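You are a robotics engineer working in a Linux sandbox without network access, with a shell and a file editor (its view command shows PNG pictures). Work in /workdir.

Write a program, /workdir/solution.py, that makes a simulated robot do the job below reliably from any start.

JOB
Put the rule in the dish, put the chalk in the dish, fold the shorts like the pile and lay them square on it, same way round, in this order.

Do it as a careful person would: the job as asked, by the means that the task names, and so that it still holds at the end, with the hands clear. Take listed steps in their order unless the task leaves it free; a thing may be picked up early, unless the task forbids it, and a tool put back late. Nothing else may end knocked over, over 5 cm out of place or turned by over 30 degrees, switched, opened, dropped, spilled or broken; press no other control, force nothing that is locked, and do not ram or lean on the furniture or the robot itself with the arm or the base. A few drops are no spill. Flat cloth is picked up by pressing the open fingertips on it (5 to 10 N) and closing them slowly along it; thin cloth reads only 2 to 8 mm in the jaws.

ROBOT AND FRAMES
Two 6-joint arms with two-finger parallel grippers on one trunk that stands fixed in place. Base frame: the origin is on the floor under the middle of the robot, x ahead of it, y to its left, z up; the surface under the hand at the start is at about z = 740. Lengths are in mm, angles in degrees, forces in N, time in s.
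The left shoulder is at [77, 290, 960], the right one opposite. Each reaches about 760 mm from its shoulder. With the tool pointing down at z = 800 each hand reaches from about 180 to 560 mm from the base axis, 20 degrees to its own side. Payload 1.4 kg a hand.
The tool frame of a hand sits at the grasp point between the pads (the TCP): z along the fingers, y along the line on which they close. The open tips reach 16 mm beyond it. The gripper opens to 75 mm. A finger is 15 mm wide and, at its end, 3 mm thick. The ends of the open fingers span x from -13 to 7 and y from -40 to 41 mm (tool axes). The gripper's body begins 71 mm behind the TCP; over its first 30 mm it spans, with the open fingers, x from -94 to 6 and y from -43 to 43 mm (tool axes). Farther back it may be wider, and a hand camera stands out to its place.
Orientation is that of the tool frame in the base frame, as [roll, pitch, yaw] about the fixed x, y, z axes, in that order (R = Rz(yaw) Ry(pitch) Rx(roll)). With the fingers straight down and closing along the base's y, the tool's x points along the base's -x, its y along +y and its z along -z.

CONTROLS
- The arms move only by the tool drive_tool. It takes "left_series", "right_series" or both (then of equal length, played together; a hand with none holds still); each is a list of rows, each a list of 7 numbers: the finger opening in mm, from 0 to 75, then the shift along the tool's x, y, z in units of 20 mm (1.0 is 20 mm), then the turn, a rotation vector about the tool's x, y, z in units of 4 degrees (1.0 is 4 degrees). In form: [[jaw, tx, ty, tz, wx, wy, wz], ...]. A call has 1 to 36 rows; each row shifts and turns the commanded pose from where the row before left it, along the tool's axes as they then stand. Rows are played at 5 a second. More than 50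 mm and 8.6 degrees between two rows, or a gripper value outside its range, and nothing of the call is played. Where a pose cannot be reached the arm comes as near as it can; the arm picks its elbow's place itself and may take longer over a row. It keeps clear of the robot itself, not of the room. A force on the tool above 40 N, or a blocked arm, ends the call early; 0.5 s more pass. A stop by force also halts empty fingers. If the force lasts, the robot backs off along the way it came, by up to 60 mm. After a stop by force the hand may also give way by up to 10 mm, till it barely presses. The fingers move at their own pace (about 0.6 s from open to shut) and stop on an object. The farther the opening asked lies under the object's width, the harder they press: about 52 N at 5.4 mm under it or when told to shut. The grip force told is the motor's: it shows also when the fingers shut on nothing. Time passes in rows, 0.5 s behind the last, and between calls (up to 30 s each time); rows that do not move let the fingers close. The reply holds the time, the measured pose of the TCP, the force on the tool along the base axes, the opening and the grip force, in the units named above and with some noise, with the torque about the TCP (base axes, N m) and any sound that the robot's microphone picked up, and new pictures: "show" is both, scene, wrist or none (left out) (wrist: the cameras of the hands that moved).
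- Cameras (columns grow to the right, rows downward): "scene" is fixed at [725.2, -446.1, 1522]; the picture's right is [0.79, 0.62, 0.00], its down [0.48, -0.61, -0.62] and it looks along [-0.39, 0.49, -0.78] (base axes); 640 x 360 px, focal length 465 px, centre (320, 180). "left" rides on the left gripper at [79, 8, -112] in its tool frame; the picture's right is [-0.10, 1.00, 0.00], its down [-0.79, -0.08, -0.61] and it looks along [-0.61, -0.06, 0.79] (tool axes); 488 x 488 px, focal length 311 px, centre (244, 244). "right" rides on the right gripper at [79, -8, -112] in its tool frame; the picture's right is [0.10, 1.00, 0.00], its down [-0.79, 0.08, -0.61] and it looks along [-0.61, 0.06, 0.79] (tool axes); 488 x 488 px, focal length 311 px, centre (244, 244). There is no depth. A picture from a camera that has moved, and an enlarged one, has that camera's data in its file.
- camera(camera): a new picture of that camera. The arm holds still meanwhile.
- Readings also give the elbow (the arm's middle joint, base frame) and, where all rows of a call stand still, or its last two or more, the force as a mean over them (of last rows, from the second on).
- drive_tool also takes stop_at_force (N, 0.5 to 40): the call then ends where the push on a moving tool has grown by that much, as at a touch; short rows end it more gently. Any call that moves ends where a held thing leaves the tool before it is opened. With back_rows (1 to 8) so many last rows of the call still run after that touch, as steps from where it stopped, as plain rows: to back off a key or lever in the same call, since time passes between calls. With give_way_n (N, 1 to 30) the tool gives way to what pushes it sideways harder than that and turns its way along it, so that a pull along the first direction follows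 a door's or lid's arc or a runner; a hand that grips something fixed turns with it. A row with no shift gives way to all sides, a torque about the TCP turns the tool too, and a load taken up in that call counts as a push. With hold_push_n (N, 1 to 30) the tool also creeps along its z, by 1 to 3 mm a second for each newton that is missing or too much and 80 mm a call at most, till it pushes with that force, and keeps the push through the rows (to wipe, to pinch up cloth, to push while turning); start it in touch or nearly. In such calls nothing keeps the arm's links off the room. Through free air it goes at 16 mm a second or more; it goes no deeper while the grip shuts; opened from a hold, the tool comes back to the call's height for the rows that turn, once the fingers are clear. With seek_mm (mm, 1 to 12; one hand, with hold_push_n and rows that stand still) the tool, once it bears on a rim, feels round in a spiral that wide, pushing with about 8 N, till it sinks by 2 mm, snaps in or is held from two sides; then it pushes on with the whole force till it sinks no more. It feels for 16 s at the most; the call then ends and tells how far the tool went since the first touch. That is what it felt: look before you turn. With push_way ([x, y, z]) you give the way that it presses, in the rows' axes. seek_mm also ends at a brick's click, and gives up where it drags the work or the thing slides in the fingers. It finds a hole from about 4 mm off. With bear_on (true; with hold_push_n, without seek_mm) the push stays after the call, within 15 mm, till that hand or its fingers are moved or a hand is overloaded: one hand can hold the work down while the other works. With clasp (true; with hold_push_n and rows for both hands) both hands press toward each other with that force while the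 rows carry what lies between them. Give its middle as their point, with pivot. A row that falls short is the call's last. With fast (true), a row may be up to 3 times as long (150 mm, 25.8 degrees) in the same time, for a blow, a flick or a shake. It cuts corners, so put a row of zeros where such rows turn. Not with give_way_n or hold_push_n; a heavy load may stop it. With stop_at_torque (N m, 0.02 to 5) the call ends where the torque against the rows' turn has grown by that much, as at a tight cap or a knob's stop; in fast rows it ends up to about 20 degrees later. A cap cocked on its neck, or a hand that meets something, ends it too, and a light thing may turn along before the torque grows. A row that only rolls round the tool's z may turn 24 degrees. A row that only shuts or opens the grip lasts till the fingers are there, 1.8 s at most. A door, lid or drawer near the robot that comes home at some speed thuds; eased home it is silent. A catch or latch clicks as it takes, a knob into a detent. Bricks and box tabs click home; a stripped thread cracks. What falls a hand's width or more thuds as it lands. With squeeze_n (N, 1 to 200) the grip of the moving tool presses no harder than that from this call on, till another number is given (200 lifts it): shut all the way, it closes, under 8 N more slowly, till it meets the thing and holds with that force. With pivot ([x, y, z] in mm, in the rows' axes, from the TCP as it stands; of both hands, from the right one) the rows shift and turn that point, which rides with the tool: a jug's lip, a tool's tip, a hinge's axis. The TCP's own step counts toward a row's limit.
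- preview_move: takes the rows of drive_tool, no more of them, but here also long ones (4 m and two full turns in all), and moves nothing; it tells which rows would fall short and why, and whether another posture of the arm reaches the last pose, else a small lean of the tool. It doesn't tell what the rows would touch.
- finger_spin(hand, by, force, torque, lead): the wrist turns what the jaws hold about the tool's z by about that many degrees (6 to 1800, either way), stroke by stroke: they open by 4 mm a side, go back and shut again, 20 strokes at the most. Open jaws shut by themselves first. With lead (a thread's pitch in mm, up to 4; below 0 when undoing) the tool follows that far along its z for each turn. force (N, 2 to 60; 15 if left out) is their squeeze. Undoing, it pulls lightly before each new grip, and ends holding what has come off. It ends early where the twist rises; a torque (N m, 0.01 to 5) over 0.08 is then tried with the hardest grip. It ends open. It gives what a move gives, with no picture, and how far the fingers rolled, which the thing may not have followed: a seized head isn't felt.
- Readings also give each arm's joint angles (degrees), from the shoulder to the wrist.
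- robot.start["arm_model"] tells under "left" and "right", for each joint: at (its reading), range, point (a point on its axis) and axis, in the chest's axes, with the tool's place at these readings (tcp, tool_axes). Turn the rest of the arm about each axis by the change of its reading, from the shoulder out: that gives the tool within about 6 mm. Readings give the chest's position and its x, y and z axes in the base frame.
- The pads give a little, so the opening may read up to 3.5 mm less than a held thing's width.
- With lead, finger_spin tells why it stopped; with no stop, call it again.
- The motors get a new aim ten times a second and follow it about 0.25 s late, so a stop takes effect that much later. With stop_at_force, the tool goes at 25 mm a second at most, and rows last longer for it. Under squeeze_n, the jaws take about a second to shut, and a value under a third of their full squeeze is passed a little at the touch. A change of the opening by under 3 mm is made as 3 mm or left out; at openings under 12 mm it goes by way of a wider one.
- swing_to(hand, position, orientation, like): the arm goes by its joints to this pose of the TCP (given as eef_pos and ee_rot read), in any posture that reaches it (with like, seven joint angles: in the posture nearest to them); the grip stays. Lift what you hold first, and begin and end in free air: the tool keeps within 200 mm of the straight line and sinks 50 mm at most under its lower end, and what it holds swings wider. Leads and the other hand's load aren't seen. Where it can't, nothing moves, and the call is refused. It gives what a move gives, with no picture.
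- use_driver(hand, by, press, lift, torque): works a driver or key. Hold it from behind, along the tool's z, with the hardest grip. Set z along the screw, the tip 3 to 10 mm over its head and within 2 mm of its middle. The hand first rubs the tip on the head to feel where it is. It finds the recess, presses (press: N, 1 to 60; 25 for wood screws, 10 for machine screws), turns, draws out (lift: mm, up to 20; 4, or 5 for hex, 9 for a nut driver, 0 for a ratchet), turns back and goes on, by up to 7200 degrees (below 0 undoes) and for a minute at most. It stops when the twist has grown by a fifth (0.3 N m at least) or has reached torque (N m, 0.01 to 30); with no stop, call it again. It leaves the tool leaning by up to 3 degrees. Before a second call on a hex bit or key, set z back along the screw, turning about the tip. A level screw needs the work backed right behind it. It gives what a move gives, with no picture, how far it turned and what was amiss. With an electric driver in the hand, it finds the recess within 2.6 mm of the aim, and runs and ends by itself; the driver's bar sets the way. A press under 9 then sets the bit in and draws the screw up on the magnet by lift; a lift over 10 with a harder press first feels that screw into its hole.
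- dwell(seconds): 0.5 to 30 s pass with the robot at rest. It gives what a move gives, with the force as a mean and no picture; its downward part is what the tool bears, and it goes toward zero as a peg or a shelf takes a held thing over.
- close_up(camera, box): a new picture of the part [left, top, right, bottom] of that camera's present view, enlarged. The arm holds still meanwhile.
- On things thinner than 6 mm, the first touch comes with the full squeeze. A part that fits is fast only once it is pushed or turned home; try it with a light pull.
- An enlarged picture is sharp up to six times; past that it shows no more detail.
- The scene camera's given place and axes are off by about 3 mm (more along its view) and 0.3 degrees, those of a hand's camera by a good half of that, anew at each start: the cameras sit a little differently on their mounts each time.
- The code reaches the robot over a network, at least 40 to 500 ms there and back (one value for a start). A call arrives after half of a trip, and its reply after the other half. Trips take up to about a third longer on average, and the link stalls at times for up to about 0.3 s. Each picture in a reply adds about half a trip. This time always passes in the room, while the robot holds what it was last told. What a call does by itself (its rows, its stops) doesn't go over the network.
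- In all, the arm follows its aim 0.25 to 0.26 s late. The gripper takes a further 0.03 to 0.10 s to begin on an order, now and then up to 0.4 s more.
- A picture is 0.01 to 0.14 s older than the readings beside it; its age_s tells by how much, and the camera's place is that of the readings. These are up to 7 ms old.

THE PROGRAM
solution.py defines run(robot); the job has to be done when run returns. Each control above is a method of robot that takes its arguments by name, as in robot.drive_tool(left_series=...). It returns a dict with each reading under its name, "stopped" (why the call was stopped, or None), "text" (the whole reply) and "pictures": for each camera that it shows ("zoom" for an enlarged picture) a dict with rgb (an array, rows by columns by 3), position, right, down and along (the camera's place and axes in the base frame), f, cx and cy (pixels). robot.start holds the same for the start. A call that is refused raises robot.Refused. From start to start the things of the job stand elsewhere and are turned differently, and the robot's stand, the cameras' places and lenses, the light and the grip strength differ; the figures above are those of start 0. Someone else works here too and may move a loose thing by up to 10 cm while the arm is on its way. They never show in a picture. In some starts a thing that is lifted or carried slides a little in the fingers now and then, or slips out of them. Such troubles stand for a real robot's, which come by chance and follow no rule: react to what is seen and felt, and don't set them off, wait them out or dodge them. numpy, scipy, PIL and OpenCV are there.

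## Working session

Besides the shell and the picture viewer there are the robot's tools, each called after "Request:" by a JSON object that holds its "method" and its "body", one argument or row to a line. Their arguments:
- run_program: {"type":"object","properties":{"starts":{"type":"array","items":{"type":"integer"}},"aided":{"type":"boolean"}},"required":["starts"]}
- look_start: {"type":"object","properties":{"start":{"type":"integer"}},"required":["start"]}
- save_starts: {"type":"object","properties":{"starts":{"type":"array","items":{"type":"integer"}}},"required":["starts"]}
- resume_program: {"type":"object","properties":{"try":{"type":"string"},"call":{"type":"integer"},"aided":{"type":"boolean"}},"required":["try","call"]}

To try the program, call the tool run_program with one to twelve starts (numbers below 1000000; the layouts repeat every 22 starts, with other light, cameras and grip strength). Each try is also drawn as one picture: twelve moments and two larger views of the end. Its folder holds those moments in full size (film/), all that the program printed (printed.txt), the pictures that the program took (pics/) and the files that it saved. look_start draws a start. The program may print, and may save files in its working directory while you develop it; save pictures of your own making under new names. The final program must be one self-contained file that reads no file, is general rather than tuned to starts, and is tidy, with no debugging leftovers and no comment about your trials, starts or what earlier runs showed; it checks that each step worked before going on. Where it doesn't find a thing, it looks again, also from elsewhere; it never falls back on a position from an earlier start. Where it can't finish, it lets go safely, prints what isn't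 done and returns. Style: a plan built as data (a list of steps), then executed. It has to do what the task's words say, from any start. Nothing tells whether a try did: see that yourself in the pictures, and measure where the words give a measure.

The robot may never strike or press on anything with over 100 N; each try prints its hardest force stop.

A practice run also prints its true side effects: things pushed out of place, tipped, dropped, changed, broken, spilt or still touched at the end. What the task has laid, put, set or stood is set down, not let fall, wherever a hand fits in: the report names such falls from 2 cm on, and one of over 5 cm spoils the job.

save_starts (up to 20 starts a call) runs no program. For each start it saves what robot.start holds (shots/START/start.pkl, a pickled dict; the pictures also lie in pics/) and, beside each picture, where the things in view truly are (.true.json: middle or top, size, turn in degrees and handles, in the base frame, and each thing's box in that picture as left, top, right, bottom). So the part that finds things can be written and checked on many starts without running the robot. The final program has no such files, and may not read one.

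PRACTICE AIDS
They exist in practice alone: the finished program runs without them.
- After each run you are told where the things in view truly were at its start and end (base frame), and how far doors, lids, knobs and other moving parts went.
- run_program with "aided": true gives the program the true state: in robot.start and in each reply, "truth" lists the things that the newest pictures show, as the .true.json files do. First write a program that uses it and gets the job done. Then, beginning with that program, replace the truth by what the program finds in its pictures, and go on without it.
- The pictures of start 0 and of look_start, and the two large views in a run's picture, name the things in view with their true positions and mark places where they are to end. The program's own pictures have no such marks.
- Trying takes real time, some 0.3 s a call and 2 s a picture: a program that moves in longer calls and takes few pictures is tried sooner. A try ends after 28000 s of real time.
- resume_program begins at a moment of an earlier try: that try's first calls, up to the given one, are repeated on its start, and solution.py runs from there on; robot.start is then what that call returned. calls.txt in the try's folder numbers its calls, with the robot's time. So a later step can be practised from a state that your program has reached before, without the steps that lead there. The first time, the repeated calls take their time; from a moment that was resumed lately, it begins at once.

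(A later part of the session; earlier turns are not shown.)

```bash
cd /workdir && cat src/g_pile.py src/h_plan.py
```

```text
# ---------------------------------------------------------------- the pile
# Folded shorts have their frame where spine and waistband meet; u and v point away from them.

Pile = namedtuple('Pile', 'frame length top outline')


def straight_edges(shorts, spine=230):
    """That much of the spine of folded shorts, and the edge of their waistband."""
    return [straight([-spine, 0], [-12, 0]), straight([0, -12], [0, 12 - shorts.side(shorts.waist - 15)])]


def measure_pile(job):
    """Finds the pile: where its top pair lies, which way round, and how long it is folded."""
    hands, height, sights = job.hands, TABLE + 24, []

    def outline():
        return next((patch for patch in patches(sights, height)
                     if job.frame.local(patch.mean(0))[1] < -job.shorts.width - 50), None)

    for target in ((430, -750), (430, -600), (620, -700), (280, -820)):
        sights += hands.look_at('right', raised(target, height), [-130, 30, 380])
        if outline() is not None:
            break
    else:
        raise Failed('the pile is not to be seen')
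    for way in np.array([[1, 1], [1, -1], [-1, -1], [-1, 1]]):
        corner = outline()[(outline() @ way).argmax()]
        sights += hands.look_at('right', raised(corner - 40 * way, height), raised([-60, 40] - 50 * way, 360))
    middle, _, angle = cv2.minAreaRect(outline().astype(np.float32))
    # The folded pair leaves one corner of its rectangle empty: beside the waistband, away from the spine.
    frame = min((Frame(middle, wrap(angle + turn)) for turn in range(0, 360, 90)),
                key=lambda frame: (frame.local(outline()) @ [1, -1]).max())
    if abs(wrap(frame.angle - job.frame.angle)) > 45:
        raise Failed('the pile is turned too far for the shorts to be laid on it the same way round')
    frame = frame.moved(*frame.local(outline()).max(0))
    for edge, offset in (([-130, -30], [-30, -100]), ([-30, -90], [-140, 0]), ([-40, -40], [-100, -90])):
        sights += hands.look_at('right', raised(frame.world(edge), height), raised(offset @ frame.axes, 330))
    frame, _, height = track(sights, frame, straight_edges(job.shorts), height - 4, rise=1.5, least_slope=.05)
    local = frame.local(outline())
    job.pile = Pile(frame.moved(3, 6, 1.3), 3 - np.median(local[outward(local)[:, 0] < -.9, 0]), height + 11, outline())


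def watch_folded(job, slant, trust):
    """Brings the frame of the towed shorts up to date. They swing more than they stretch along their diagonal."""
    hands, diagonal = job.hands, Frame([0, 0], slant)
    target, base = raised(job.frame.world([-50, -60]), TABLE), hands.arms['left'].base
    place = base + (target[:2] - base) * min(560 / norm(target[:2] - base), .9)
    sights = hands.look_at('left', target, raised(place - target[:2], 340)) + hands.look('scene')
    edges = [tuple(map(diagonal.local, edge)) for edge in straight_edges(job.shorts, 150)]
    job.frame = track(sights, job.frame.moved(turn=slant), edges, TABLE + 9, doubt=4., rise=3.,
                      trust=trust)[0].moved(turn=-slant)


def plan_tow(start, angle, grip, goal, base):
    """The way of a grip that tows folded shorts like a trailer into the goal frame: its points and their turn.

    grip is the place of the grip in the frame of the shorts.
    """
    corners = np.array([[0, 0], [-280, 0], [-280, -290], [0, -200]])
    climb = np.diff(np.interp(np.linspace(goal.local(start)[1], grip[1], 31), [-165, -65], [TRAILER_CLIMB, 0]))

    def tow(choice):
        length, sways = choice[0] / 30, np.interp(np.linspace(0, 4, 30), range(5), choice[1:])
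        turns = climb + np.degrees(length * np.sin(np.radians(sways)) / TRAILER_LENGTH)
        pulls = np.radians(angle + np.cumsum(turns) - turns / 2 + heading(grip) + TRAILER_SKEW + sways)
        return start + length * np.cumsum(np.c_[np.cos(pulls), np.sin(pulls)], axis=0), angle + np.cumsum(turns)

    def faults(choice):
        points, angles = tow(choice)
        misses = Frame(points[-1], angles[-1]).world(corners - grip) - goal.world(corners)
        u, v = goal.local(points).T
        foul = np.maximum(HEM_CLEARANCE - u, 0) * np.interp(v, [-70, -30, 10, 50], [0, 1, 1, 0])
        return np.r_[misses.ravel(), choice[1:] / 14, np.diff(choice[1:]) / 20, foul / 4,
                     np.maximum(norm(points - base) - TOW_REACH, 0) / 2]

    first = np.r_[norm(goal.world(grip) - start) + 1, np.zeros(5)]
    return tow(least_squares(faults, first, bounds=([0] + [-55] * 5, [2000] + [55] * 5), x_scale=10.).x)


def lay_on_pile(job):
    """Tows the folded shorts by the outer end of their crease up onto the pile."""
    hands, arm, pile = job.hands, job.hands.arms['right'], job.pile
    grips = []
    slant = heading(-job.frame.local(hands.pose('right').tip))
    for _ in range(20):
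        start, height = np.split(hands.pose('right').tip, [2])
        if norm(job.frame.origin - pile.frame.origin) > 110:
            watch_folded(job, slant, (8., 10., 3.) if grips else (40., 40., 5.))
            if height < TABLE + 45 or not grips:
                grips.append(job.frame.local(start))
        slant = heading(-np.mean(grips, 0))
        grip = Frame([0, 0], slant).world([-norm(np.mean(grips, 0)) - 4, 0])
        angle = heading(job.frame.origin - start) - slant
        points, angles = plan_tow(start, angle, grip, pile.frame.moved(*TUNE['goal']), arm.base)
        pace = norm(points[1] - points[0])
        count = len(points) if pace * len(points) < 70 else int(min(70 / pace, len(points) / 2))
        print('   tow', hands.robot.n(), 'grip', grip, 'to go', round(pace * len(points)), 'angle', round(angles[count - 1], 1), 'end', round(angles[-1] - pile.frame.angle, 1))
        heights = np.interp(-pile.frame.local(points)[:, 1], [-190, -40, 120, 230],
                            [TABLE + 28, TABLE + 95, TABLE + 95, pile.top + 28])
        stations = [dict(right=arm.reach(raised(point, height), angle - 88, 12, 55, short=40, floor=height + 10, room=5))
                    for point, angle, height in list(zip(points, angles, heights))[count - 1::-int(20 / pace) - 1][::-1]]
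        carry(hands, stations, 22.)
        if count == len(points):
            hands.settle(**stations[-1])
        tip = hands.pose('right').tip
        drawn_up = max(tip[2] - TABLE - 50, 0) / 2      # lifted cloth spans less ground
        job.frame = Frame(tip[:2], angles[count - 1]).moved(*grip * (drawn_up / norm(grip) - 1))
        if count == len(points):
            break
    hands.move(dict(right=[backed(hands.aimed('right'), 0, 5, 40)]), rest=3)
    hands.withdraw('right')
    hands.park(*SIDES)


def locate_on_pile(job):
    """Finds the folded shorts on the pile: seen aslant across them, their edges hide those below."""
    pile, height, sights = job.pile, job.pile.top + 14, []
    for edge, offset in (([-130, -40], [0, -200]), ([-40, -100], [-200, 0]), ([-60, -60], [-170, -170])):
        sights += job.hands.look_at('right', raised(pile.frame.world(edge), height), raised(offset @ pile.frame.axes, 260))
    job.frame = track(sights, pile.frame, straight_edges(job.shorts), height, rise=3., least_slope=.6)[0]
    job.frame = job.frame.moved(6, 4, 2.2)


def square_up(job):
    """Nudges the folded shorts at their spine, till they lie square on the pile."""
    hands, goal, spot = job.hands, job.pile.frame.moved(0, -4), [-95, -55]
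    for nudges_left in (2, 1, 0):
        locate_on_pile(job)
        off, turn = norm(goal.origin - job.frame.origin), goal.angle - job.frame.angle
        print('   nudge', off, turn); report4(job, 'LAID' if off < 10 or not nudges_left else 'FIRST')
        if off < (10 if nudges_left else 25):
            return
        if nudges_left:
            start = job.frame.world(spot)
            stroke(hands, 'right', Frame(start, heading(start - hands.arms['right'].base)), goal.world(spot) - start,
                   turn, job.pile.top + 12, 5, 40)
    raise Failed('the shorts do not lie square on the pile')


# ---------------------------------------------------------------- the plan

Step = namedtuple('Step', 'words action arguments', defaults=[()])

PLAN = [
    Step('look the table over', survey),
    Step('put the rule in the dish', put_in_dish, (RULE, True)),
    Step('put the chalk in the dish', put_in_dish, (CHALK, False)),
    Step('make room at the side of the shorts', make_room),
    Step('fold the shorts lengthwise', fold_lengthwise),
    Step('check that fold', locate_halved),
    Step('measure the pile', measure_pile),
    Step('make way for the tow', make_way),
    Step('fold the shorts across', fold_across),
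    Step('lay the shorts on the pile', lay_on_pile),
    Step('square them up', square_up),
    Step('check the dish', check_dish),
]


def let_go(hands):
    """Sets down whatever is held, and takes the hands away."""
    for side in SIDES:
        try:
            if hands.holds(side):
                hands.touch(side, 4)
                hands.grip(side, min(hands.arms[side].width + 25, 75))
            if hands.pose(side).tip[2] < TABLE + 120:
                hands.withdraw(side)
        except (Failed, hands.robot.Refused) as trouble:
            print(f'The {side} hand is not clear: {trouble}')


def run(robot):
    job = Job(robot)
    for index, step in enumerate(PLAN):
        try:
            step.action(job, *step.arguments)
        except (Failed, robot.Refused) as trouble:
            print(f'Stopped, because {trouble}. Not done: ' + '; '.join(step.words for step in PLAN[index:]) + '.')
            let_go(job.hands)
            return
    print('The job is done.')
```

```bash
cd /workdir && cat src/c_vision.py src/d_hands.py
```

```text
# ---------------------------------------------------------------- pictures

Rim = namedtuple('Rim', 'points normals slopes blur')


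class FixedCamera:
    """The scene camera: its error is a small shift and turn."""

    spread = np.r_[[3.] * 3, np.radians([.3] * 3)]
    jitter = spread / 100

    def __init__(self):
        self.error = np.zeros(6)

    def camera_chain(self, place):
        return free_screws(place), np.zeros(6)


class Sight:
    """A picture, sorted into cloth, bare table and bright colours, with its camera's true place."""

    def __init__(self, picture, holder, balls):
        self.holder, self.slack = holder, np.zeros(6)
        self.focal, self.centre = picture['f'], np.array([picture['cx'], picture['cy']])
        self.read_place = np.array(picture['position'])
        self.read_axes = np.c_[picture['right'], picture['down'], picture['along']]
        screws, self.sag = holder.camera_chain(self.read_place)
        self.screws = np.r_[screws, free_screws(self.read_place)]
        self.correct()

        image = cv2.GaussianBlur(picture['rgb'].astype(np.float32), (0, 0), .9)
        pale = image.min(-1)
        white = np.median(image[pale >= np.percentile(pale, 94)], axis=0)
        if white.min() < .8 * white.max():
            white = np.full(3, 210, np.float32)
        self.hue, self.saturation, self.value = cv2.split(cv2.cvtColor(image / white, cv2.COLOR_RGB2HSV))
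        self.cloth = self.coloured(CLOTH_HUES, .16, .08) & (self.saturation < .7)
        robot = np.zeros(pale.shape, np.uint8)
        for (right, down, depth), radius in zip((balls[:, :3] - self.read_place) @ self.read_axes, balls[:, 3]):
            if depth > radius:
                middle = self.centre + self.focal * np.array([right, down]) / depth
                cv2.circle(robot, middle.astype(int).tolist(), int(self.focal * radius / depth), 1, -1)
        self.bare = (self.saturation < .2) & (self.value > .36) & ~self.coloured(CLOTH_HUES, .06) & (robot == 0)

    def correct(self):
        turn, shift, _ = chain(self.screws, np.r_[self.holder.error + self.sag, self.slack])
        self.place, self.axes = turn @ self.read_place + shift, turn @ self.read_axes

    def coloured(self, hues, saturation=.42, value=.15):
        mask = (self.hue >= hues[0]) & (self.hue < hues[1]) & (self.saturation > saturation) & (self.value > value)
        return cv2.morphologyEx(mask.astype(np.uint8), cv2.MORPH_OPEN, np.ones((3, 3))) > 0

    def ground(self, pixels, z):
        """Where the rays through these pixels meet the level z."""
        rays = raised((pixels + .5 - self.centre) / self.focal, 1.) @ self.axes.T
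        return self.place[:2] + rays[..., :2] * (z - self.place[2]) / np.minimum(rays[..., 2:], -.01)

    def pixels(self, points):
        seen = (points - self.place) @ self.axes
        return self.centre - .5 + self.focal * seen[..., :2] / np.maximum(seen[..., 2:], 1.)

    @staticmethod
    def at(mask, pixels):
        column, row = np.moveaxis(np.round(pixels).astype(int), -1, 0)
        inside = (row >= 0) & (row < mask.shape[0]) & (column >= 0) & (column < mask.shape[1])
        return inside & mask[row * inside, column * inside]

    def rim(self, z, doubt=2.5, radius=3.):
        """Where cloth borders on the bare table, for rounded edges at height z, give or take doubt."""
        pixels, outward = [np.zeros((0, 2))], [np.zeros((0, 2))]
        for contour in cv2.findContours(self.cloth.astype(np.uint8), cv2.RETR_LIST, cv2.CHAIN_APPROX_NONE)[0]:
            if len(contour) > 60:
                line = gaussian_filter1d(contour[:, 0].astype(float), 2.5, axis=0, mode='wrap')
                normal = (np.roll(line, -2, 0) - np.roll(line, 2, 0))[:, ::-1] * [-1, 1]
                normal /= norm(normal)[:, None] + 1e-9
                clear = self.at(self.bare, line + 4 * normal) | self.at(self.bare, line + 7 * normal)
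                pixels.append((line + .5 * normal)[clear][::3])
                outward.append(normal[clear][::3])
        pixels, outward = np.vstack(pixels), np.vstack(outward)
        points = self.ground(pixels, z)
        normals = (self.ground(pixels + outward[:, ::-1] * [-1, 1], z) - points)[:, ::-1] * [-1, 1]
        normals /= norm(normals)[:, None] + 1e-9
        grain = ((self.ground(pixels + outward, z) - points) * normals).sum(1)
        normals *= np.sign(grain)[:, None]
        slopes = ((points - self.place[:2]) * normals).sum(1) / (self.place[2] - z)
        points = points - normals * (radius * (np.hypot(1, slopes) - 1))[:, None]
        blur = np.sqrt(1 + (.6 * grain) ** 2 + (doubt * slopes) ** 2)
        good = (np.abs(slopes) < 2.5) & (np.abs(grain) < 6)
        return Rim(points[good], normals[good], slopes[good], blur[good])

    def box(self, thing, z=TABLE):
        """The frame of a thing that stands at height z, if the picture shows all of it."""
        mask = cv2.morphologyEx(self.coloured(thing.hues).astype(np.uint8), cv2.MORPH_CLOSE, np.ones((5, 5)))
        parts = sorted(cv2.findContours(mask, cv2.RETR_EXTERNAL, cv2.CHAIN_APPROX_SIMPLE)[0],
                       key=cv2.contourArea, reverse=True)[:3]
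        for contour in parts + [np.vstack(parts[:count]) for count in range(2, len(parts) + 1)]:
            hull = cv2.convexHull(contour)[:, 0]
            low, high = (self.ground(hull, level).astype(np.float32) for level in (z, z + thing.height))
            area, shared = cv2.intersectConvexConvex(low, high)
            if area > 0:
                middle, (length, width), angle = cv2.minAreaRect(shared)
                if length < width:
                    length, width, angle = width, length, angle + 90
                frame = Frame(middle, wrap(angle, 180))
                if shared[:, 0, 0].min() < PLATE[0] - 10 and .75 * thing.length < length < thing.length:
                    frame, length = frame.moved(u=(length - thing.length) / 2), thing.length    # end under the plate
                if (-14 < length - thing.length < 10 and abs(width - thing.width) < 9
                        and (WORKSPACE[0] < middle).all() and (middle < WORKSPACE[1]).all()):
                    return frame
        return None

    def shows(self, thing, frame):
        """Whether the thing's colour is seen along much of the place where it is thought to lie."""
        line = frame.world(np.linspace([-thing.length / 2, 0], [thing.length / 2, 0], 20))
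        return self.at(self.coloured(thing.hues), self.pixels(raised(line, TABLE + thing.height * .7))).mean() > .55

    def agrees(self, thing, frame):
        """Whether the picture shows no bare table where the thing is thought to stand, and it nowhere else."""
        half = np.array([thing.length, thing.width]) / 2
        inner = frame.world(np.mgrid[-1:1:15j, -1:1:15j].reshape(2, -1).T * (half - 8))
        pixels = np.argwhere(self.coloured(thing.hues))[::7, ::-1]
        beyond = np.min([(np.abs(frame.local(self.ground(pixels, z))) - half).max(1)
                         for z in (TABLE, TABLE + thing.height / 2, TABLE + thing.height)], axis=0)
        return (len(pixels) > 50 and ((beyond > 9) & (beyond < 120)).mean() < .02
                and self.at(self.bare, self.pixels(raised(inner, TABLE + thing.height))).mean() < .03)


def pairs(rim, points, normals, gate):
    """For each point of a rim, the nearest given point that faces the same way, and whether it is near."""
    distance, nearest = cKDTree(np.c_[points, normals * gate * 1.5]).query(np.c_[rim.points, rim.normals * gate * 1.5])
    return nearest, distance < gate + 6


def calibrate(sights, within=None, gates=(50, 40, 30, 20, 12, 8, 5, 5)):
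    """Finds the errors of arms and scene camera that make all sights agree on the cloth's outline."""
    holders = list(dict.fromkeys(sight.holder for sight in sights))
    parts = [holder.error for holder in holders] + [sight.slack for sight in sights]
    spread = np.concatenate([holder.spread for holder in holders] + [sight.holder.jitter for sight in sights])
    columns = np.split(np.arange(len(spread)), np.cumsum([len(part) for part in parts])[:-1])
    for gate in gates:
        views = []
        for index, sight in enumerate(sights):
            rim = sight.rim(TABLE + 4)
            if within is not None:
                rim = Rim(*(part[within(rim.points)] for part in rim))
            if len(rim.points) > 10:
                plane = raised(rim.normals, rim.slopes)
                own = np.r_[columns[holders.index(sight.holder)], columns[len(holders) + index]]
                effects = np.zeros((len(plane), len(spread)))
                effects[:, own] = np.c_[np.cross(raised(rim.points, TABLE + 4), plane), plane] @ sight.screws.T
                views.append((rim, effects))
        matrix, pull = np.diag(spread ** -2), -np.concatenate(parts) / spread ** 2
        for index, (rim, effects) in enumerate(views):
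            for other, other_effects in views[:index]:
                nearest, near = pairs(rim, other.points, other.normals, gate)
                misses = ((rim.points - other.points[nearest]) * rim.normals).sum(1)
                noise = rim.blur ** 2 + other.blur[nearest] ** 2
                weights = near / (noise + misses ** 2 * noise / (noise + gate ** 2 / 9)) / (3 * len(views))
                rows = effects - other_effects[nearest]
                matrix += rows.T @ (rows * weights[:, None])
                pull -= rows.T @ (misses * weights)
        change = np.linalg.solve(matrix, pull)
        for part, own in zip(parts, columns):
            part += change[own]
        for sight in sights:
            sight.correct()


def patches(sights, z=TABLE + 4, cell=2.):
    """The outlines of the patches of cloth that the sights show at height z, the largest first."""
    plan = np.stack(np.meshgrid(*(np.arange(low, high, cell) for low, high in WORKSPACE.T)), -1)
    points, votes = raised(plan, z), 0.
    for sight in sights:
        pixels = sight.pixels(points)
        sharpness = (sight.focal * (sight.place[2] - z) / norm(points - sight.place) ** 2) ** 2
        votes += sharpness * (sight.at(sight.cloth, pixels) * 1. - sight.at(sight.bare, pixels))
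    mask = cv2.morphologyEx((votes > 0).astype(np.uint8), cv2.MORPH_OPEN, np.ones((5, 5)))
    contours = sorted(cv2.findContours(mask, cv2.RETR_EXTERNAL, cv2.CHAIN_APPROX_NONE)[0], key=cv2.contourArea)
    return [WORKSPACE[0] + cell * gaussian_filter1d(contour[:, 0].astype(float), 1.5, axis=0, mode='wrap')
            for contour in contours[::-1] if cv2.contourArea(contour) * cell ** 2 > 15000]


def outward(outline):
    """The outward normals of a closed outline."""
    normals = (np.roll(outline, -3, 0) - np.roll(outline, 3, 0))[:, ::-1] * [-1, 1]
    return normals / norm(normals)[:, None] * np.sign((normals * (outline - outline.mean(0))).sum())


def straight(first, last):
    """The points of a straight edge and its normals, which point to its left."""
    points = np.linspace(first, last, int(norm(np.subtract(last, first)) / 2) + 2)
    return points, np.tile(Frame(first, heading(points[1] - points[0])).v, (len(points), 1))


def track(sights, frame, edges, z, doubt=2.5, rise=1., least_slope=-3., first_gate=40., trust=(40., 40., 10.)):
    """Moves a frame till its edges (points, normals) lie on the rims of cloth that the sights show.

    The edges lie at height z, all of them give or take rise, each one give or take doubt.
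    trust is how far the frame's u, v and angle may be off beforehand.
    Returns the frame, how unsure these three still are, and the edges' height.
    """
    points, normals = (np.vstack(part) for part in zip(*edges))
    rim = Rim(*(np.concatenate(part) for part in zip(*(sight.rim(z, doubt) for sight in sights))))
    rim = Rim(*(part[rim.slopes > least_slope] for part in rim))
    moved, prior = np.zeros(4), np.diag(np.r_[trust, rise] ** -2.)
    for gate in np.geomspace(first_gate, 5, 9):
        seen = rim._replace(points=frame.local(rim.points - moved[3] * rim.slopes[:, None] * rim.normals),
                            normals=rim.normals @ frame.axes.T)
        nearest, near = pairs(seen, points, normals, gate)
        on, facing = points[nearest], normals[nearest]
        misses = ((seen.points - on) * facing).sum(1)
        weights = near / (rim.blur ** 2 + misses ** 2 * rim.blur ** 2 / (rim.blur ** 2 + gate ** 2 / 9)) / 10
        rows = np.c_[facing, np.radians(on[:, 0] * facing[:, 1] - on[:, 1] * facing[:, 0]), rim.slopes]
        unsure = np.linalg.inv(prior + rows.T @ (rows * weights[:, None]))
        change = unsure @ (rows.T @ (misses * weights) - prior @ moved)
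        frame, moved = frame.moved(*change[:3]), moved + change
    return frame, np.sqrt(np.diag(unsure))[:3], z + moved[3]


class Shorts:
    """The shape of shorts that lie open, in a frame at the crotch with u toward the waist."""

    def __init__(self, outline):
        tree, middle = cKDTree(outline), outline.mean(0)

        def lopsided(guess):
            frame = Frame(middle, guess[0]).moved(v=guess[1])
            return np.minimum(tree.query(frame.world(frame.local(outline[::4]) * [1, -1]))[0], 20).mean()

        first = min(((angle, 0.) for angle in range(-90, 90, 3)), key=lopsided)
        fit = minimize(lopsided, first, method='Nelder-Mead', options=dict(initial_simplex=first + 3 * np.eye(3, 2)))
        frame = Frame(middle, fit.x[0]).moved(v=fit.x[1])
        local = frame.local(outline)
        self.frame = frame.moved(u=local[np.abs(local[:, 1]) < 4, 0].min())
        self.points = self.frame.local(outline)
        self.normals = outward(self.points)
        self.waist = np.median(self.points[(self.normals[:, 0] > .9) & (np.abs(self.points[:, 1]) < 150), 0])
        self.width = np.abs(self.points[:, 1]).max()
        seam = self.points[(self.normals[:, 1] > .6) & (self.points[:, 1] > self.width / 2)]
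        self.seam = seam[np.argsort(seam[:, 0])]
        self.hem = self.seam[0, 0]
        self.lie_open = fit.fun < 6 and self.hem < -80 and abs(self.frame.angle) < 35

    def side(self, u):
        """How far the left side seam lies from the middle line."""
        return np.interp(u, *self.seam.T)

    def right_half(self):
        keep = self.points[:, 1] < -110
        return self.points[keep], self.normals[keep]


# ---------------------------------------------------------------- moving

class Hands:
    """Moves both arms in true poses and takes pictures."""

    def __init__(self, robot):
        self.robot, self.scene = robot, FixedCamera()
        self.arms = {side: Arm(robot.start, side) for side in SIDES}
        self.jaws = {side: 75. for side in SIDES}

    def pose(self, side):
        return self.arms[side].true(self.arms[side].joints)

    def aimed(self, side):
        """The pose that a hand was last told to take."""
        return self.arms[side].true(self.arms[side].command)

    def holds(self, side, least=1.):
        return self.jaws[side] == 0 and self.arms[side].width > least

    def look(self, *cameras):
        balls = np.vstack([arm.balls() for arm in self.arms.values()])
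        return [Sight(self.robot.camera(camera=name)['pictures'][name], self.arms.get(name, self.scene), balls)
                for name in cameras]

    def look_at(self, side, target, offset):
        """Takes a picture of target from about that far off, if the hand can get there."""
        pose = self.arms[side].aim(target, target + offset, self.arms[SIDES[side == 'left']])
        if pose is None:
            return []
        self.travel(**{side: pose})
        return self.look(side)

    def play(self, rows, **options):
        """Plays rows of any number. Tells why they stopped early, if so."""
        for first in range(0, len(next(iter(rows.values()))), 36):
            reply = self.robot.drive_tool(**{side + '_series': series[first:first + 36]
                                             for side, series in rows.items()}, **options)
            for arm in self.arms.values():
                arm.read(reply)
            if reply['stopped']:
                break
        for arm in map(self.arms.get, rows):
            if reply['stopped'] or 'out of reach' in reply['text'] and np.abs(arm.joints - arm.command).max() > .07:
                arm.command = arm.joints
            elif 'hold_push_n' in options:
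                arm.rebase(UP * (arm.forward(arm.joints)[0] - arm.forward(arm.command)[0]))
        return reply['stopped']

    def move(self, keys, step=30., by_joints=False, rest=0, **options):
        """Drives the hands through their lists of key poses, in step, then lets them rest for some rows."""
        keys = {side: [self.aimed(side), *poses] for side, poses in keys.items()}
        counts = np.max([[self.arms[side].count(first, last, step, by_joints) for first, last in zip(poses, poses[1:])]
                         for side, poses in keys.items()], axis=0)
        rows = {}
        for side, poses in keys.items():
            arm, way, jaws = self.arms[side], [self.arms[side].command], []
            for first, last, count in zip(poses, poses[1:], counts):
                self.jaws[side] = self.jaws[side] if last.jaw is None else float(last.jaw)
                way += list(arm.between(first, last, count, by_joints)[1:])
                jaws += [self.jaws[side]] * count
            shifts, turns = arm.steps(way + way[-1:] * rest)
            rows[side] = np.c_[jaws + jaws[-1:] * rest, shifts / 20, turns / 4].tolist()
            arm.command = way[-1]
        return self.play(rows, **options)

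    def travel(self, **goals):
        """Swings the hands through free air."""
        if self.move({side: [goal] for side, goal in goals.items()}, 38., by_joints=True):
            raise Failed('a hand was stopped on its way')

    def settle(self, step=30., **goals):
        """Goes straight to poses in free air, and makes up for what the soft joints stay behind."""
        for _ in range(3):
            stopped = self.move({side: [goal] for side, goal in goals.items()}, step, rest=3)
            misses = {side: self.pose(side).tip - goal.tip for side, goal in goals.items()}
            if stopped or max(map(norm, misses.values())) < 4.5:
                return stopped
            for side, miss in misses.items():
                self.arms[side].rebase(.6 * miss)

    def grip(self, side, jaw, rows=4, **options):
        self.jaws[side] = float(jaw)
        return self.play({side: [[self.jaws[side]] + [0.] * 6] * rows}, **options)

    def pressing(self, side, force):
        """The options of a call in which the hand presses down with this force."""
        return dict(hold_push_n=force, push_way=(-self.pose(side).axes[2]).tolist())

    def touch(self, side, force):
        """Lets the hand sink until it bears on something."""
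        for _ in range(6):
            height = self.pose(side).tip[2]
            self.grip(side, self.jaws[side], 3, **self.pressing(side, force))
            if height - self.pose(side).tip[2] < 4:
                return
        raise Failed(f'the {side} hand finds nothing under it')

    def withdraw(self, *sides):
        """Draws open hands back along their fingers, and up."""
        for _ in range(2):
            if not self.move({side: [backed(self.aimed(side), 40, 15), backed(self.aimed(side), 60, 70)]
                              for side in sides}):
                return
        raise Failed('a hand does not come clear')

    def park(self, *sides):
        self.travel(**{side: Pose(np.array(PARKED[side][:3]), tool_axes(*PARKED[side][3:]), 75) for side in sides})
```

```bash
cd /workdir && cat src/e_things.py; cat dev/e24.py dev/v.py dev/mk.sh dev/devlib.py dev/score.py dev/s1.py dev/fin.py
```

```text
# ---------------------------------------------------------------- looking the table over

class Job:
    """The hands, and what is known of the table."""

    def __init__(self, robot):
        self.hands = Hands(robot)
        self.places = {}      # last seen frame of each small thing
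        self.in_dish = []     # those that have been put in the dish
        self.shorts = None    # their shape
        self.frame = None     # where they lie
        self.grips = {}       # where the hands are to take them
        self.pile = None


def look_at_corners(hands, outline, inset=110):
    sights = []
    for side, sign in zip(SIDES, (1, -1)):
        for ahead in (-1, 1):
            corner = raised(outline[(outline @ [ahead, sign]).argmax()], TABLE)
            sights += hands.look_at(side, corner, [-inset * ahead, -inset * sign, 330])
        hands.park(side)
    return sights


def survey(job):
    """Looks the table over from many postures, which also tells how far the arms' readings are off."""
    hands = job.hands
    hands.park(*SIDES)
    sights = hands.look('scene', *SIDES)
    for side in SIDES:
        for view in SURVEY[side]:
            hands.travel(**{side: Pose(np.array(view[:3]), tool_axes(*view[3:]), 75)})
            sights += hands.look(side)
        hands.park(side)
    calibrate(sights)
    for inset in (110, 200):
        outline = next(iter(patches(sights)), None)
        if outline is None:
            raise Failed('no cloth is to be seen')
        sights += look_at_corners(hands, outline, inset)
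        tree = cKDTree(patches(sights)[0])
        calibrate(sights, lambda points: tree.query(points)[0] < 15, (12, 8, 5, 5))
        job.shorts = Shorts(patches(sights)[0])
        if job.shorts.lie_open:
            job.frame = job.shorts.frame
            for thing in (RULE, CHALK, DISH):
                job.places[thing] = spot(sights, thing)
            return
    raise Failed('the shorts do not lie open and flat with their legs toward the robot')


# ---------------------------------------------------------------- rule and chalk

Hold = namedtuple('Hold', 'pitch along')


def spot(sights, thing, z=TABLE):
    """Where the nearest of the sights that show a thing whole has it, or None."""
    seen = [(norm(raised(frame.origin, z) - sight.place) / sight.focal, frame)
            for sight in sights for frame in [sight.box(thing, z)] if frame]
    return min(seen, key=lambda pair: pair[0])[1] if seen else None


def find(job, *things):
    """Looks for things with the empty left hand: where they were last seen, then all over the table."""
    found = {}
    for thing in things:
        last = job.places[thing]
        targets = ([last.origin] if last else []) + [(x, y) for y in (200, -50) for x in (330, 600)]
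        views = [(target, offset) for target in targets for offset in ([-80, 0, 330], [60, -130, 330])]
        while thing not in found:
            if not views:
                raise Failed(f'the {thing.name} is not to be seen')
            target, offset = views.pop(0)
            sights = job.hands.look_at('left', raised(target, TABLE), offset) + job.hands.look('scene')
            found.update({other: frame for other in things for frame in [spot(sights, other)] if frame})
    job.places.update(found)


def corners_in_dish(job, thing):
    """A thing's corners in the frame of the dish, or None if it does not lie within it."""
    corners = np.array([[1, 1], [1, -1], [-1, 1], [-1, -1]]) * [thing.length / 2, thing.width / 2]
    corners = job.places[DISH].local(job.places[thing].world(corners))
    return corners if (np.abs(corners) < [DISH.length / 2, DISH.width / 2]).all() else None


def grasp(arm, frame, z, alongs=(0,), pitch=0.):
    """The least leaning pose whose fingers close across frame, and how it holds what lies there."""
    choices = []
    for way in (frame, frame.moved(turn=180)):
        for along in alongs:
            tip = raised(way.world([along, 0]), z)
            lean = arm.lean(tip, way.angle, pitch, level=3., floor=z + 20)
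            if lean:
                pose = Pose(tip, tool_axes(way.angle, *lean), None)
                twist = np.degrees(arm.solve(tip, pose.axes)[0][5])
                cost = (lean[0] - pitch) ** 2 + 3 * lean[1] ** 2 + 2 * along ** 2 + (twist / 8) ** 2
                choices.append((cost, pose, Hold(lean[0], along)))
    if not choices:
        raise Failed(f'the left hand cannot reach {frame.origin.round()}')
    return min(choices, key=lambda choice: choice[0])[1:]


def pick_up(job, thing):
    """Closes in on a thing under the hand's eye and lifts it. Tells how it is held, or None."""
    hands, arm = job.hands, job.hands.arms['left']
    alongs = np.linspace(-1, 1, 7) * (thing.length / 2 - 12)
    floor = TABLE + (0 if corners_in_dish(job, thing) is None else DISH_FLOOR)
    for attempt in range(4):
        aimed = job.places[thing]
        pose, hold = grasp(arm, aimed, floor + GRIP_HEIGHT, alongs)
        tilt = abs(pose.axes[2, 1])
        hands.travel(left=backed(pose, 60, 60, 75))
        hands.move(dict(left=[backed(pose, 20, 20 + 40 * tilt)]), rest=2)
        sight = hands.look('left')[0]
        job.places[thing] = sight.box(thing, floor) or aimed
        if norm(job.places[thing].origin - aimed.origin) < 12:
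            break
    if not sight.shows(thing, job.places[thing]):
        return None
    opening = thing.width + 28 - 12 * tilt
    pose = Pose(pose.tip + raised(job.places[thing].origin - aimed.origin, 0), pose.axes, opening)
    hands.settle(left=backed(pose, 0, 24 + tilt * opening / 2, opening))
    if not hands.move(dict(left=[backed(pose, 0, tilt * opening / 3)]), 10., stop_at_force=25):
        hands.grip('left', 0, 7, squeeze_n=30)
        lifted = backed(hands.aimed('left'), 0, CARRY_HEIGHT)
        if -5 < arm.width - thing.width < 10 and not hands.move(dict(left=[lifted]), 15.) and hands.holds('left', 10):
            return hold
    return None


def lower_into_dish(job, thing, side, hold):
    """Carries the held thing low over the table and lowers it lengthwise into one side of the dish."""
    hands, arm = job.hands, job.hands.arms['left']
    start = hands.aimed('left')
    for _ in range(3):
        dish = job.places[DISH]
        outward_by = np.clip(PLATE[0] + DISH.length / 2 - dish.origin[0], 0, (DISH.length - thing.length) / 2 - 10)
        place = dish.moved(outward_by, side * DISH.width / 5.2)
        pose, placing = grasp(arm, place, TABLE + DISH_FLOOR + GRIP_HEIGHT, [hold.along], hold.pitch)
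        dip = abs(np.sin(np.radians(hold.pitch - placing.pitch))) * (thing.length / 2 + abs(hold.along))
        stopped = hands.move(dict(left=[backed(pose, 0, CARRY_HEIGHT + dip)]), 22., by_joints=True, rest=2)
        if stopped or not hands.holds('left', 10):
            return
        if hands.look('left')[0].agrees(DISH, dish):
            job.places[thing] = place
            hands.settle(12., left=backed(pose, 0, 14 + dip))
            if dip > 4:
                # Held lightly, a slanting thing swivels flat in the fingers as its low end meets the dish.
                hands.move(dict(left=[backed(pose, 0, 3)]), 6., squeeze_n=6)
            return
        if hands.move(dict(left=[start]), 22., by_joints=True):
            return
        watched = hands.look_at('right', raised(dish.origin, TABLE), [40, -280, 330]) + hands.look('scene', 'left')
        job.places[DISH] = spot(watched, DISH) or dish
        hands.park('right')


def put_in_dish(job, thing, leave_room):
    """Puts a thing in the dish, clear of what is there. With leave_room, it has to end in one half of it."""
    hands = job.hands
    for _ in range(7):
        find(job, DISH, thing, *job.in_dish)
        corners = corners_in_dish(job, thing)
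        if corners is not None and (not leave_room or np.abs(corners[:, 1].mean()) > np.ptp(corners[:, 1]) / 2):
            job.in_dish.append(thing)
            return
        taken = sum(job.places[DISH].local(job.places[other].origin)[1] for other in job.in_dish)
        hold = pick_up(job, thing)
        if hold:
            lower_into_dish(job, thing, -1 if taken >= 0 else 1, hold)
        if hands.holds('left', 10):
            hands.touch('left', 4)
        hands.grip('left', max(hands.jaws['left'], thing.width + 12))
        hands.withdraw('left')
    raise Failed(f'the {thing.name} does not get into the dish')


def check_dish(job):
    """Makes sure that what was put in the dish still lies there."""
    find(job, DISH, *job.in_dish)
    job.hands.park('left')
    for thing in job.in_dish:
        if corners_in_dish(job, thing) is None:
            raise Failed(f'the {thing.name} is no longer in the dish')


TUNE = dict(skew=3, crease=9, goal=(1, -9, -2))
def pile_truth(job):
    p = job.hands.robot.truth['pile1']; return Frame(p['centre'][:2], p['yaw'] + 90).moved(139, 158.5)
def ints(a): return np.round(a).astype(int).tolist()
def report2(job):
    t = job.hands.robot.truth['work shorts']; P = np.array(t['own_corners'] + [t['neck']]); f = Frame(P[4, :2], heading(P[4] - P[2]) - 90)
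    print('S2 result', f, 'corners', ints(f.local(np.array(t['corners']))), 'own', ints(f.local(P[:4])), 'top', t['top_z'])
def report4(job, tag):
    t = job.hands.robot.truth['work shorts']; f = pile_truth(job); g = job.pile.frame; P = np.array(t['own_corners'] + [t['neck']])
    print(tag, 'corners', ints(f.local(np.array(t['corners']))), 'own', ints(f.local(P)), 'z', ints(P[:, 2]), 'top', t['top_z'], '| seen', g.local(job.frame.origin), round(job.frame.angle - g.angle, 1), 'pile est', f.local(g.origin), round(g.angle - f.angle, 1), round(job.pile.length), 'pile', f)
_stroke = stroke
def stroke(hands, side, start, shift, *a):
    print('   need stroke', hands.robot.n(), side, start, shift, a); _stroke(hands, side, start, shift, *a)
def setup(v): pass
def body(job):
    setup(variant('a')); print('TUNE', TUNE)
    for k in range(getattr(job, 'done', 0), len(PLAN)):
        step = PLAN[k]; name = step.action.__name__
        try: step.action(job, *step.arguments)
        finally:
            if name == 'square_up':
                job.hands.look_at('right', raised(job.pile.frame.world([-139, -158]), 780), [-40, 40, 400])
        job.done = k + 1
        if name in ('make_room', 'fold_lengthwise', 'fold_across'): snap(job, (480, -170, 750), 200)
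        if name == 'lay_on_pile': snap(job, (*job.pile.frame.world([-130, -150]), 780), 200)
        if name == 'fold_lengthwise': report1(job)
        if name == 'fold_across': report2(job)
        print(name, job.frame, job.pile and job.pile[:3]); checkpoint(job, name)
def setup(v): TUNE.update(goal=(1, -9, -2 + (2.5 if start_no() in (0, 2, 9, 12, 19, 40) else -2)))
#!/bin/bash
cd /workdir; rm -f /tmp/variant_*; cat src/*.py dev/devlib.py "$@" > solution.py; python3 -m py_compile solution.py; date
import pickle, time, builtins, os, traceback, copy
_log=open('my.txt','a')
def print(*a): builtins.print(*a,file=_log,flush=True)
np.set_printoptions(precision=1,suppress=True,linewidth=200)
class Log:
    def __init__(self, robot, base=0):
        self.robot = robot; self.start = robot.start; self.Refused = robot.Refused; self.base = base
        self.calls = [('start', {}, robot.start)]; self.last = robot.start; self.truth = {}; self.note(robot.start)
    def note(self, r):
        for t in r.get('truth', []): self.truth[t['name'] if t['name'] != 'folded shorts' else 'pile%d' % (t['centre'][2] > 756)] = t
    def __getattr__(self, name):
        f = getattr(self.robot, name)
        def call(**kw):
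            t = time.time()
            r = f(**kw)
            r['real'] = time.time() - t
            self.calls.append((name, kw, r)); self.note(r)
            if 'left_eef_pos' in r: self.last = r
            if r.get('stopped') or 'out of reach' in r.get('text',''): print('  ! call', self.n(), r.get('stopped'), [l for l in r['text'].split('\n') if 'reach' in l])
            return r
        return call
    def n(self): return self.base + len(self.calls) - 1
    def save(self):
        pickle.dump(self.calls, open('log.pkl', 'wb'))
def variant(tag):
    for i in range(100):
        try:
            os.close(os.open(f'/tmp/variant_{tag}_{i}', os.O_CREAT | os.O_EXCL)); return i
        except FileExistsError: pass
def start_no():
    return int(os.getcwd().split('start')[-1].split('_')[0])
Frame.__repr__ = lambda f: 'F(%.1f %.1f %.1f)' % (*f.origin, f.angle)
def _dump(o):
    if isinstance(o, dict): return ('dict', [(_dump(k), _dump(v)) for k, v in o.items()])
    if isinstance(o, list): return ('list', [_dump(v) for v in o])
    if isinstance(o, Thing): return ('thing', o.name)
    if isinstance(o, Pile): return ('pile', [_dump(v) for v in o])
    if isinstance(o, Grip): return ('grip', [_dump(v) for v in o])
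    if isinstance(o, (Frame, Shorts, Arm, FixedCamera, Hands, Job)): return ('obj', type(o).__name__, _dump({k: v for k, v in vars(o).items() if k not in ('robot', 'sights')}))
    return ('raw', o)
def _load(d):
    if d[0] == 'dict': return {_load(k): _load(v) for k, v in d[1]}
    if d[0] == 'list': return [_load(v) for v in d[1]]
    if d[0] == 'thing': return dict(rule=RULE, chalk=CHALK, dish=DISH)[d[1]]
    if d[0] == 'pile': return Pile(*[_load(v) for v in d[1]])
    if d[0] == 'grip': return Grip(*[_load(v) for v in d[1]])
    if d[0] == 'obj':
        o = object.__new__(globals()[d[1]]); vars(o).update(_load(d[2])); return o
    return d[1]
def checkpoint(job, tag):
    h = job.hands; h.grip('left', h.jaws['left'], 1); r = h.robot
    pickle.dump((r.n(), _dump(job), r.truth), open('state_%d.pkl' % round(r.last['clock'] * 10), 'wb'))
    print('== checkpoint', tag, 'call', r.n(), 'clock', r.last['clock'], 'real', round(time.time() - _t0))
_t0 = time.time()
def make_job(robot):
    if robot.start['clock'] < .05: return Job(Log(robot))
    import glob
    c = robot.start['clock']
    files = [f for f in glob.glob('/workdir/runs/*_start%d/state_*.pkl' % start_no()) if abs(int(f.split('_')[-1][:-4]) / 10 - c) < .16]
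    f = sorted(files)[-1]; n, d, truth = pickle.load(open(f, 'rb')); job = _load(d)
    job.hands.robot = Log(robot, n); job.hands.robot.truth = {**truth, **job.hands.robot.truth}
    for a in job.hands.arms.values(): a.read(robot.start)
    print('resumed from', f); return job
def run(robot):
    job = make_job(robot)
    try: body(job)
    except Exception: print(traceback.format_exc()[-900:])
    finally: job.hands.robot.save()
def true_frame(job, name):
    t = job.hands.robot.truth.get(name)
    return t and Frame(t['centre'][:2], wrap(t['yaw'] + 90 * (t['size'][0] < t['size'][1]), 180))
def snap(job, centre=(450, -250, 780), half=330):
    robot = job.hands.robot
    if not hasattr(snap, 'p'): snap.p = robot.camera(camera='scene')['pictures']['scene']
    p = snap.p; d = np.array(centre) - p['position']; z = d @ p['along']
    u, v, h = p['cx'] + p['f'] * (d @ p['right']) / z, p['cy'] + p['f'] * (d @ p['down']) / z, half * p['f'] / z
    h = min(h, 179); w = h * 16 / 9; u = np.clip(u, w, 640 - w); v = np.clip(v, h, 360 - h)
    return robot.close_up(camera='scene', box=[int(u - w), int(v - h), int(u + w), int(v + h)])
def truths(job):
    T = job.hands.robot.truth
    for k in ('work shorts', 'pile1'):
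        t = T.get(k)
        if t: print('   T', k, {a: (np.round(b).astype(int).tolist() if a != 'yaw' else b) for a, b in t.items() if a in ('centre', 'size', 'yaw', 'own_corners', 'corners', 'neck', 'top_z')})
_look = Hands.look
def look(self, *cameras):
    sights = _look(self, *cameras)
    for s, c, call in zip(sights, cameras, self.robot.calls[-len(cameras):]): call[2]['pictures'][c].update(true_place=s.place, true_axes=s.axes)
    return sights
Hands.look = look
_play = Hands.play
def play(self, rows, **options):
    r = _play(self, rows, **options); self.robot.calls[-1][2]['true_tips'] = {s: (self.pose(s), self.aimed(s)) and (self.pose(s).tip, self.aimed(s).tip) for s in SIDES}; return r
Hands.play = play
_track = track; _job = [None]
def track(sights, frame, *a, **k):
    r = _track(sights, frame, *a, **k); robot = _job[0].hands.robot; t = robot.truth.get('work shorts')
    print('   track', robot.n(), frame, '->', r[0], 'sd', r[1], 'z %.1f' % r[2], 'truth', t and r[0].local(np.array(t['own_corners'] + [t['neck']])).round().astype(int).tolist()); return r
_make_job = make_job
def make_job(robot):
    _job[0] = _make_job(robot); return _job[0]
def report1(job):
    c = np.array(job.hands.robot.truth['work shorts']['own_corners']); f = job.frame
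    print('S1 result hem', f.local(c[0]) - f.local(c[1]), 'waist', f.local(c[3]) - f.local(c[2]), 'z', c[:, 2], 'top', job.hands.robot.truth['work shorts']['top_z'])
def report3(job):
    T = job.hands.robot.truth; t, p = T['work shorts'], T['pile1']; f = Frame(p['centre'][:2], p['yaw'] + 90).moved(139, 158.5)
    print('RESULT pile est', f.local(job.pile.frame.origin), round(job.pile.frame.angle - f.angle, 1), 'corners', f.local(np.array(t['corners'])).round().tolist(), 'own', f.local(np.array(t['own_corners'] + [t['neck']])).round().tolist(), 'top', t['top_z'])
import sys,glob,re,numpy as np
R=[]
for d in sorted(sum([glob.glob('/workdir/runs/%s_start*'%a) for a in sys.argv[1:]],[]),key=lambda d:(d.split('/')[-1][:3],int(d.split('start')[-1]))):
    txt=open(d+'/my.txt').read(); m=re.search(r'LAID corners (\[\[.*?\]\]) own (\[\[.*?\]\]) z (\[.*?\]) top (\S+) \| seen (.*) pile est (.*)',txt); n=d.split('/')[-1].replace('_start',':')
    err=re.findall(r'Failed: .*|\w+Error.*',txt)
    if not m: print(n,'NOT LAID',err); continue
    C,O,Z=(np.array(eval(m[i])) for i in (1,2,3)); P=np.r_[C,O]; lo,hi=P.min(0),P.max(0)
    e=np.array([hi[0],-278-lo[0],hi[1],-317-lo[1]]); size=e[::2]+e[1::2]; sp=C[np.argmax(C@[-1,1])]
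    ang=(np.degrees(np.arctan2(*(O[4]-sp)[::-1]))+np.degrees(np.arctan2(*(O[4]-O[2])[::-1]))-90)/2
    s1=re.search(r'S1 result hem \[ *(\S+) +(\S+) *\] waist \[ *(\S+) +(\S+) *\]',txt); s2=re.search(r'S2 result .* own (\[\[.*?\]\])',txt)
    margin=min(15-e.max(),25+e.min(),25-abs(size).max())
    print('%-7s out waist %3d crease %3d spine %3d hem %3d | size %3d %3d ang %4.1f margin %3d | under %3d top %d neck %s | S1 %s S2hem %s | %s'%(n,*e,*size,ang,margin,np.hypot(*(O[0]-O[1])),float(m[4]),O[4],s1 and [round(float(x)) for x in s1.groups()],s2 and eval(s2[1])[1],m[6].replace('  ',' ')),*err)
    R.append([*e,*size,ang,margin])
print('mean',np.mean(R,0).round(1),'sd',np.std(R,0).round(1))
# python3 dev/s1.py run tag offsets : pictures after a checkpoint for all starts
import sys,pickle,glob,re,numpy as np,cv2
T=[]; offs=list(map(int,sys.argv[4:])); w=int(sys.argv[3])
for d in sorted(glob.glob('/workdir/runs/%s_start*'%sys.argv[1])):
    m=re.search(r'checkpoint %s call (\d+)'%sys.argv[2],open(d+'/my.txt').read())
    if not m: continue
    L=pickle.load(open(d+'/log.pkl','rb')); b=int(m[1])
    after=[i for i in range(b,len(L)) if L[i][2].get('pictures')]; before=[i for i in range(b) if L[i][2].get('pictures')]
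    for o in offs:
        try: i=after[o-1] if o>0 else before[o]
        except IndexError: T.append(np.zeros((w,w,3),np.uint8)); continue
        im=list(L[i][2]['pictures'].values())[0]['rgb']; im=cv2.resize(im,(w,int(w*im.shape[0]/im.shape[1])),interpolation=cv2.INTER_AREA); im=np.pad(im,((0,w-im.shape[0]),(0,0),(0,0)))
        cv2.putText(im,f"{d.split('start')[-1]}:{i}",(3,14),0,.5,(255,255,0),1); T.append(im)
cols=max(1600//w//len(offs),1)*len(offs)
T+=[np.zeros((w,w,3),np.uint8)]*(-len(T)%cols)
cv2.imwrite('/workdir/view/s.png',np.vstack([np.hstack(T[k:k+cols]) for k in range(0,len(T),cols)])[...,::-1])
# python3 dev/fin.py run width offset.. : last pictures of all starts
import sys,pickle,glob,numpy as np,cv2
T=[]; w=int(sys.argv[2]); offs=list(map(int,sys.argv[3:]))
for d in sorted(glob.glob('/workdir/runs/%s_start*'%sys.argv[1])):
    L=pickle.load(open(d+'/log.pkl','rb')); P=[i for i in range(len(L)) if L[i][2].get('pictures')]
    for o in offs:
        im=list(L[P[o]][2]['pictures'].values())[0]['rgb']; im=cv2.resize(im,(w,int(w*im.shape[0]/im.shape[1])),interpolation=cv2.INTER_AREA)
        cv2.putText(im,f"{d.split('start')[-1]}:{P[o]}",(3,14),0,.5,(255,255,0),1); T.append(im)
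h=max(t.shape[0] for t in T); T=[np.pad(t,((0,h-t.shape[0]),(0,0),(0,0))) for t in T]
cols=max(1600//w//len(offs),1)*len(offs); T+=[np.zeros((h,w,3),np.uint8)]*(-len(T)%cols)
cv2.imwrite('/workdir/view/s.png',np.vstack([np.hstack(T[k:k+cols]) for k in range(0,len(T),cols)])[...,::-1])
```

```bash
cd /workdir && python3 dev/score.py 049; python3 dev/score.py 050; python3 dev/s1.py 050 fold_lengthwise 400 -1
```

```text
049:0   out waist   0 crease   7 spine  -4 hem  -4 | size   7  -8 ang  0.6 margin   8 | under  33 top 813 neck [-5 -7] | S1 [11, 8, -17, 0] S2hem [-83, -304] | [ 0.1 -0.2] 0.1 276
049:2   out waist   6 crease   1 spine  13 hem -12 | size   7   1 ang  4.4 margin   2 | under  35 top 799 neck [-11   2] | S1 [19, -14, -6, -1] S2hem [-82, -292] | [3.9 3.3] 0.1 273
049:5   out waist   8 crease  -7 spine  -3 hem   1 | size   1  -2 ang -1.9 margin   7 | under  42 top 811 neck [  8 -12] | S1 [11, 29, -15, 8] S2hem [-73, -313] | [ 3.5 -5.4] -0.7 273
049:7   out waist  14 crease  -7 spine  -2 hem   9 | size   7   7 ang -3.6 margin   1 | under  47 top 810 neck [ 14 -19] | S1 [12, 21, -5, 22] S2hem [-69, -318] | [4.4 2.6] 0.1 276
049:9   out waist   6 crease  -5 spine  -4 hem -16 | size   1 -20 ang  2.3 margin   5 | under  14 top 803 neck [ -3 -11] | S1 [15, -2, -7, -5] S2hem [-72, -296] | [-2.6 -5.1] -0.2 275
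049:12  out waist  10 crease   4 spine  32 hem -43 | size  14 -11 ang  6.2 margin -18 | under  43 top 804 neck [-16  13] | S1 [21, -17, -15, -20] S2hem [-70, -274] | [-5.  0.4] 0.8 271
049:15  out waist   1 crease  -1 spine   2 hem  -8 | size   0  -6 ang -1.1 margin  13 | under  28 top 804 neck [  0 -10] | S1 [13, 18, -17, 2] S2hem [-79, -304] | [0.8 1.4] 0.1 276
049:17  out waist   6 crease  16 spine -12 hem  -9 | size  22 -21 ang -3.7 margin  -1 | under  19 top 809 neck [  6 -32] | S1 [17, 4, -17, -12] S2hem [-76, -289] | [-4.8 -4.6] -0.7 274
049:19  out waist   4 crease   5 spine   0 hem -11 | size   9 -11 ang  0.8 margin  10 | under  21 top 803 neck [-1 -6] | S1 [12, 9, -14, -16] S2hem [-77, -295] | [ 8.4 -0.6] -0.6 276
049:20  out waist   6 crease -11 spine  -3 hem   0 | size  -5  -3 ang -1.6 margin   9 | under  30 top 807 neck [  6 -14] | S1 [14, 14, -10, 10] S2hem [-67, -310] | [-3.7 -2.7] -0.7 275
049:21  out waist  15 crease  14 spine  -5 hem   0 | size  29  -5 ang -4.2 margin  -4 | under  24 top 810 neck [ 15 -23] | S1 [18, 5, -10, 2] S2hem [-80, -306] | [7.6 3.2] -0.2 277
049:40  out waist   2 crease  -8 spine  -2 hem -13 | size  -6 -15 ang  0.9 margin  10 | under  28 top 804 neck [-1 -2] | S1 [18, 20, -12, 15] S2hem [-73, -302] | [-0.7 -1.6] -0.4 275
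mean [ 6.5  0.7  1.  -8.8  7.2 -7.8 -0.1  3.5] sd [ 4.5  8.4 10.8 12.4 10.   8.   3.1  8.1]
050:0   out waist   7 crease -11 spine -11 hem   5 | size  -4  -6 ang  0.5 margin   8 | under  41 top 809 neck [  6 -11] | S1 [9, 15, -16, 7] S2hem [-85, -313] | [ 1.4 -0.2] 0.2 277 pile F(518.6 -612.2 4.0)
050:2   out waist  12 crease -12 spine  -4 hem  -3 | size   0  -7 ang  1.0 margin   3 | under  28 top 807 neck [ 2 -9] | S1 [16, 11, -14, 2] S2hem [-73, -299] | [3.1 2.3] 0.1 273 pile F(592.6 -579.7 7.0)
050:5   out waist   5 crease   3 spine   2 hem  -1 | size   8   1 ang -3.6 margin  10 | under  34 top 813 neck [  5 -17] | S1 [1, 24, -19, 7] S2hem [-73, -313] | [ 4.2 -5.7] -0.7 273 pile F(610.6 -635.7 8.0)
050:7   out waist   3 crease   0 spine  -4 hem  -3 | size   3  -7 ang -2.6 margin  12 | under  34 top 810 neck [  3 -13] | S1 [12, 12, 0, 23] S2hem [-56, -309] | [4.3 3. ] 0.1 276 pile F(587.5 -657.4 3.0)
050:9   out waist   8 crease  -1 spine   3 hem -13 | size   7 -10 ang  7.3 margin   7 | under  22 top 811 neck [-15   3] | S1 [24, 0, -4, 3] S2hem [-81, -308] | [ 0.5 -5.7] -0.7 275 pile F(618.7 -567.8 6.0)
050:12  out waist   4 crease  -4 spine  19 hem -22 | size   0  -3 ang  7.8 margin  -4 | under  96 top 807 neck [-22   9] | S1 [3, 33, -10, -17] S2hem [-77, -305] | [-4.1 2.6] 0.8 270 pile F(606.2 -710.2 -18.0) Failed: the shorts do not lie square on the pile
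050:15  out waist  -3 crease   7 spine  11 hem -10 | size   4   1 ang -2.5 margin   4 | under  42 top 804 neck [-3 -2] | S1 [7, 24, -6, 18] S2hem [-81, -311] | [0.5 1.2] 0.1 276 pile F(566.2 -635.1 1.0)
050:17  out waist   1 crease  -5 spine  -5 hem -15 | size  -4 -20 ang -1.1 margin   5 | under 103 top 809 neck [  1 -14] | S1 [6, 63, -5, -8] S2hem [-66, -297] | [-3.5 -4.4] -0.7 274 pile F(500.1 -653.0 -3.0)
050:19  out waist   6 crease   4 spine  -5 hem -10 | size  10 -15 ang  5.4 margin   9 | under  19 top 803 neck [-11 -13] | S1 [20, -18, -14, -12] S2hem [-81, -288] | [ 7.8 -0.9] -0.6 277 pile F(525.4 -639.7 2.0)
050:20  out waist   4 crease   9 spine   9 hem   3 | size  13  12 ang -2.5 margin   6 | under  22 top 804 neck [ 4 -5] | S1 [16, 15, -6, 15] S2hem [-54, -311] | [-5. -4.1] -0.7 276 pile F(542.4 -633.7 2.0)
050:21  out waist   8 crease  17 spine  20 hem -10 | size  25  10 ang -4.7 margin  -5 | under  17 top 804 neck [ 8 -6] | S1 [24, 6, -6, 6] S2hem [-84, -311] | [5.5 2.2] -0.2 277 pile F(584.7 -617.0 5.0)
050:40  out waist  13 crease -14 spine  -8 hem -13 | size  -1 -21 ang  2.5 margin   2 | under  36 top 805 neck [ 4 -8] | S1 [13, 20, -14, 16] S2hem [-71, -295] | [-1.2 -1.6] -0.4 275 pile F(646.3 -457.6 -7.0)
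mean [ 5.7 -0.6  2.2 -7.7  5.1 -5.4  0.6  4.8] sd [ 4.2  8.9  9.9  7.6  7.9 10.   4.1  5. ]
```

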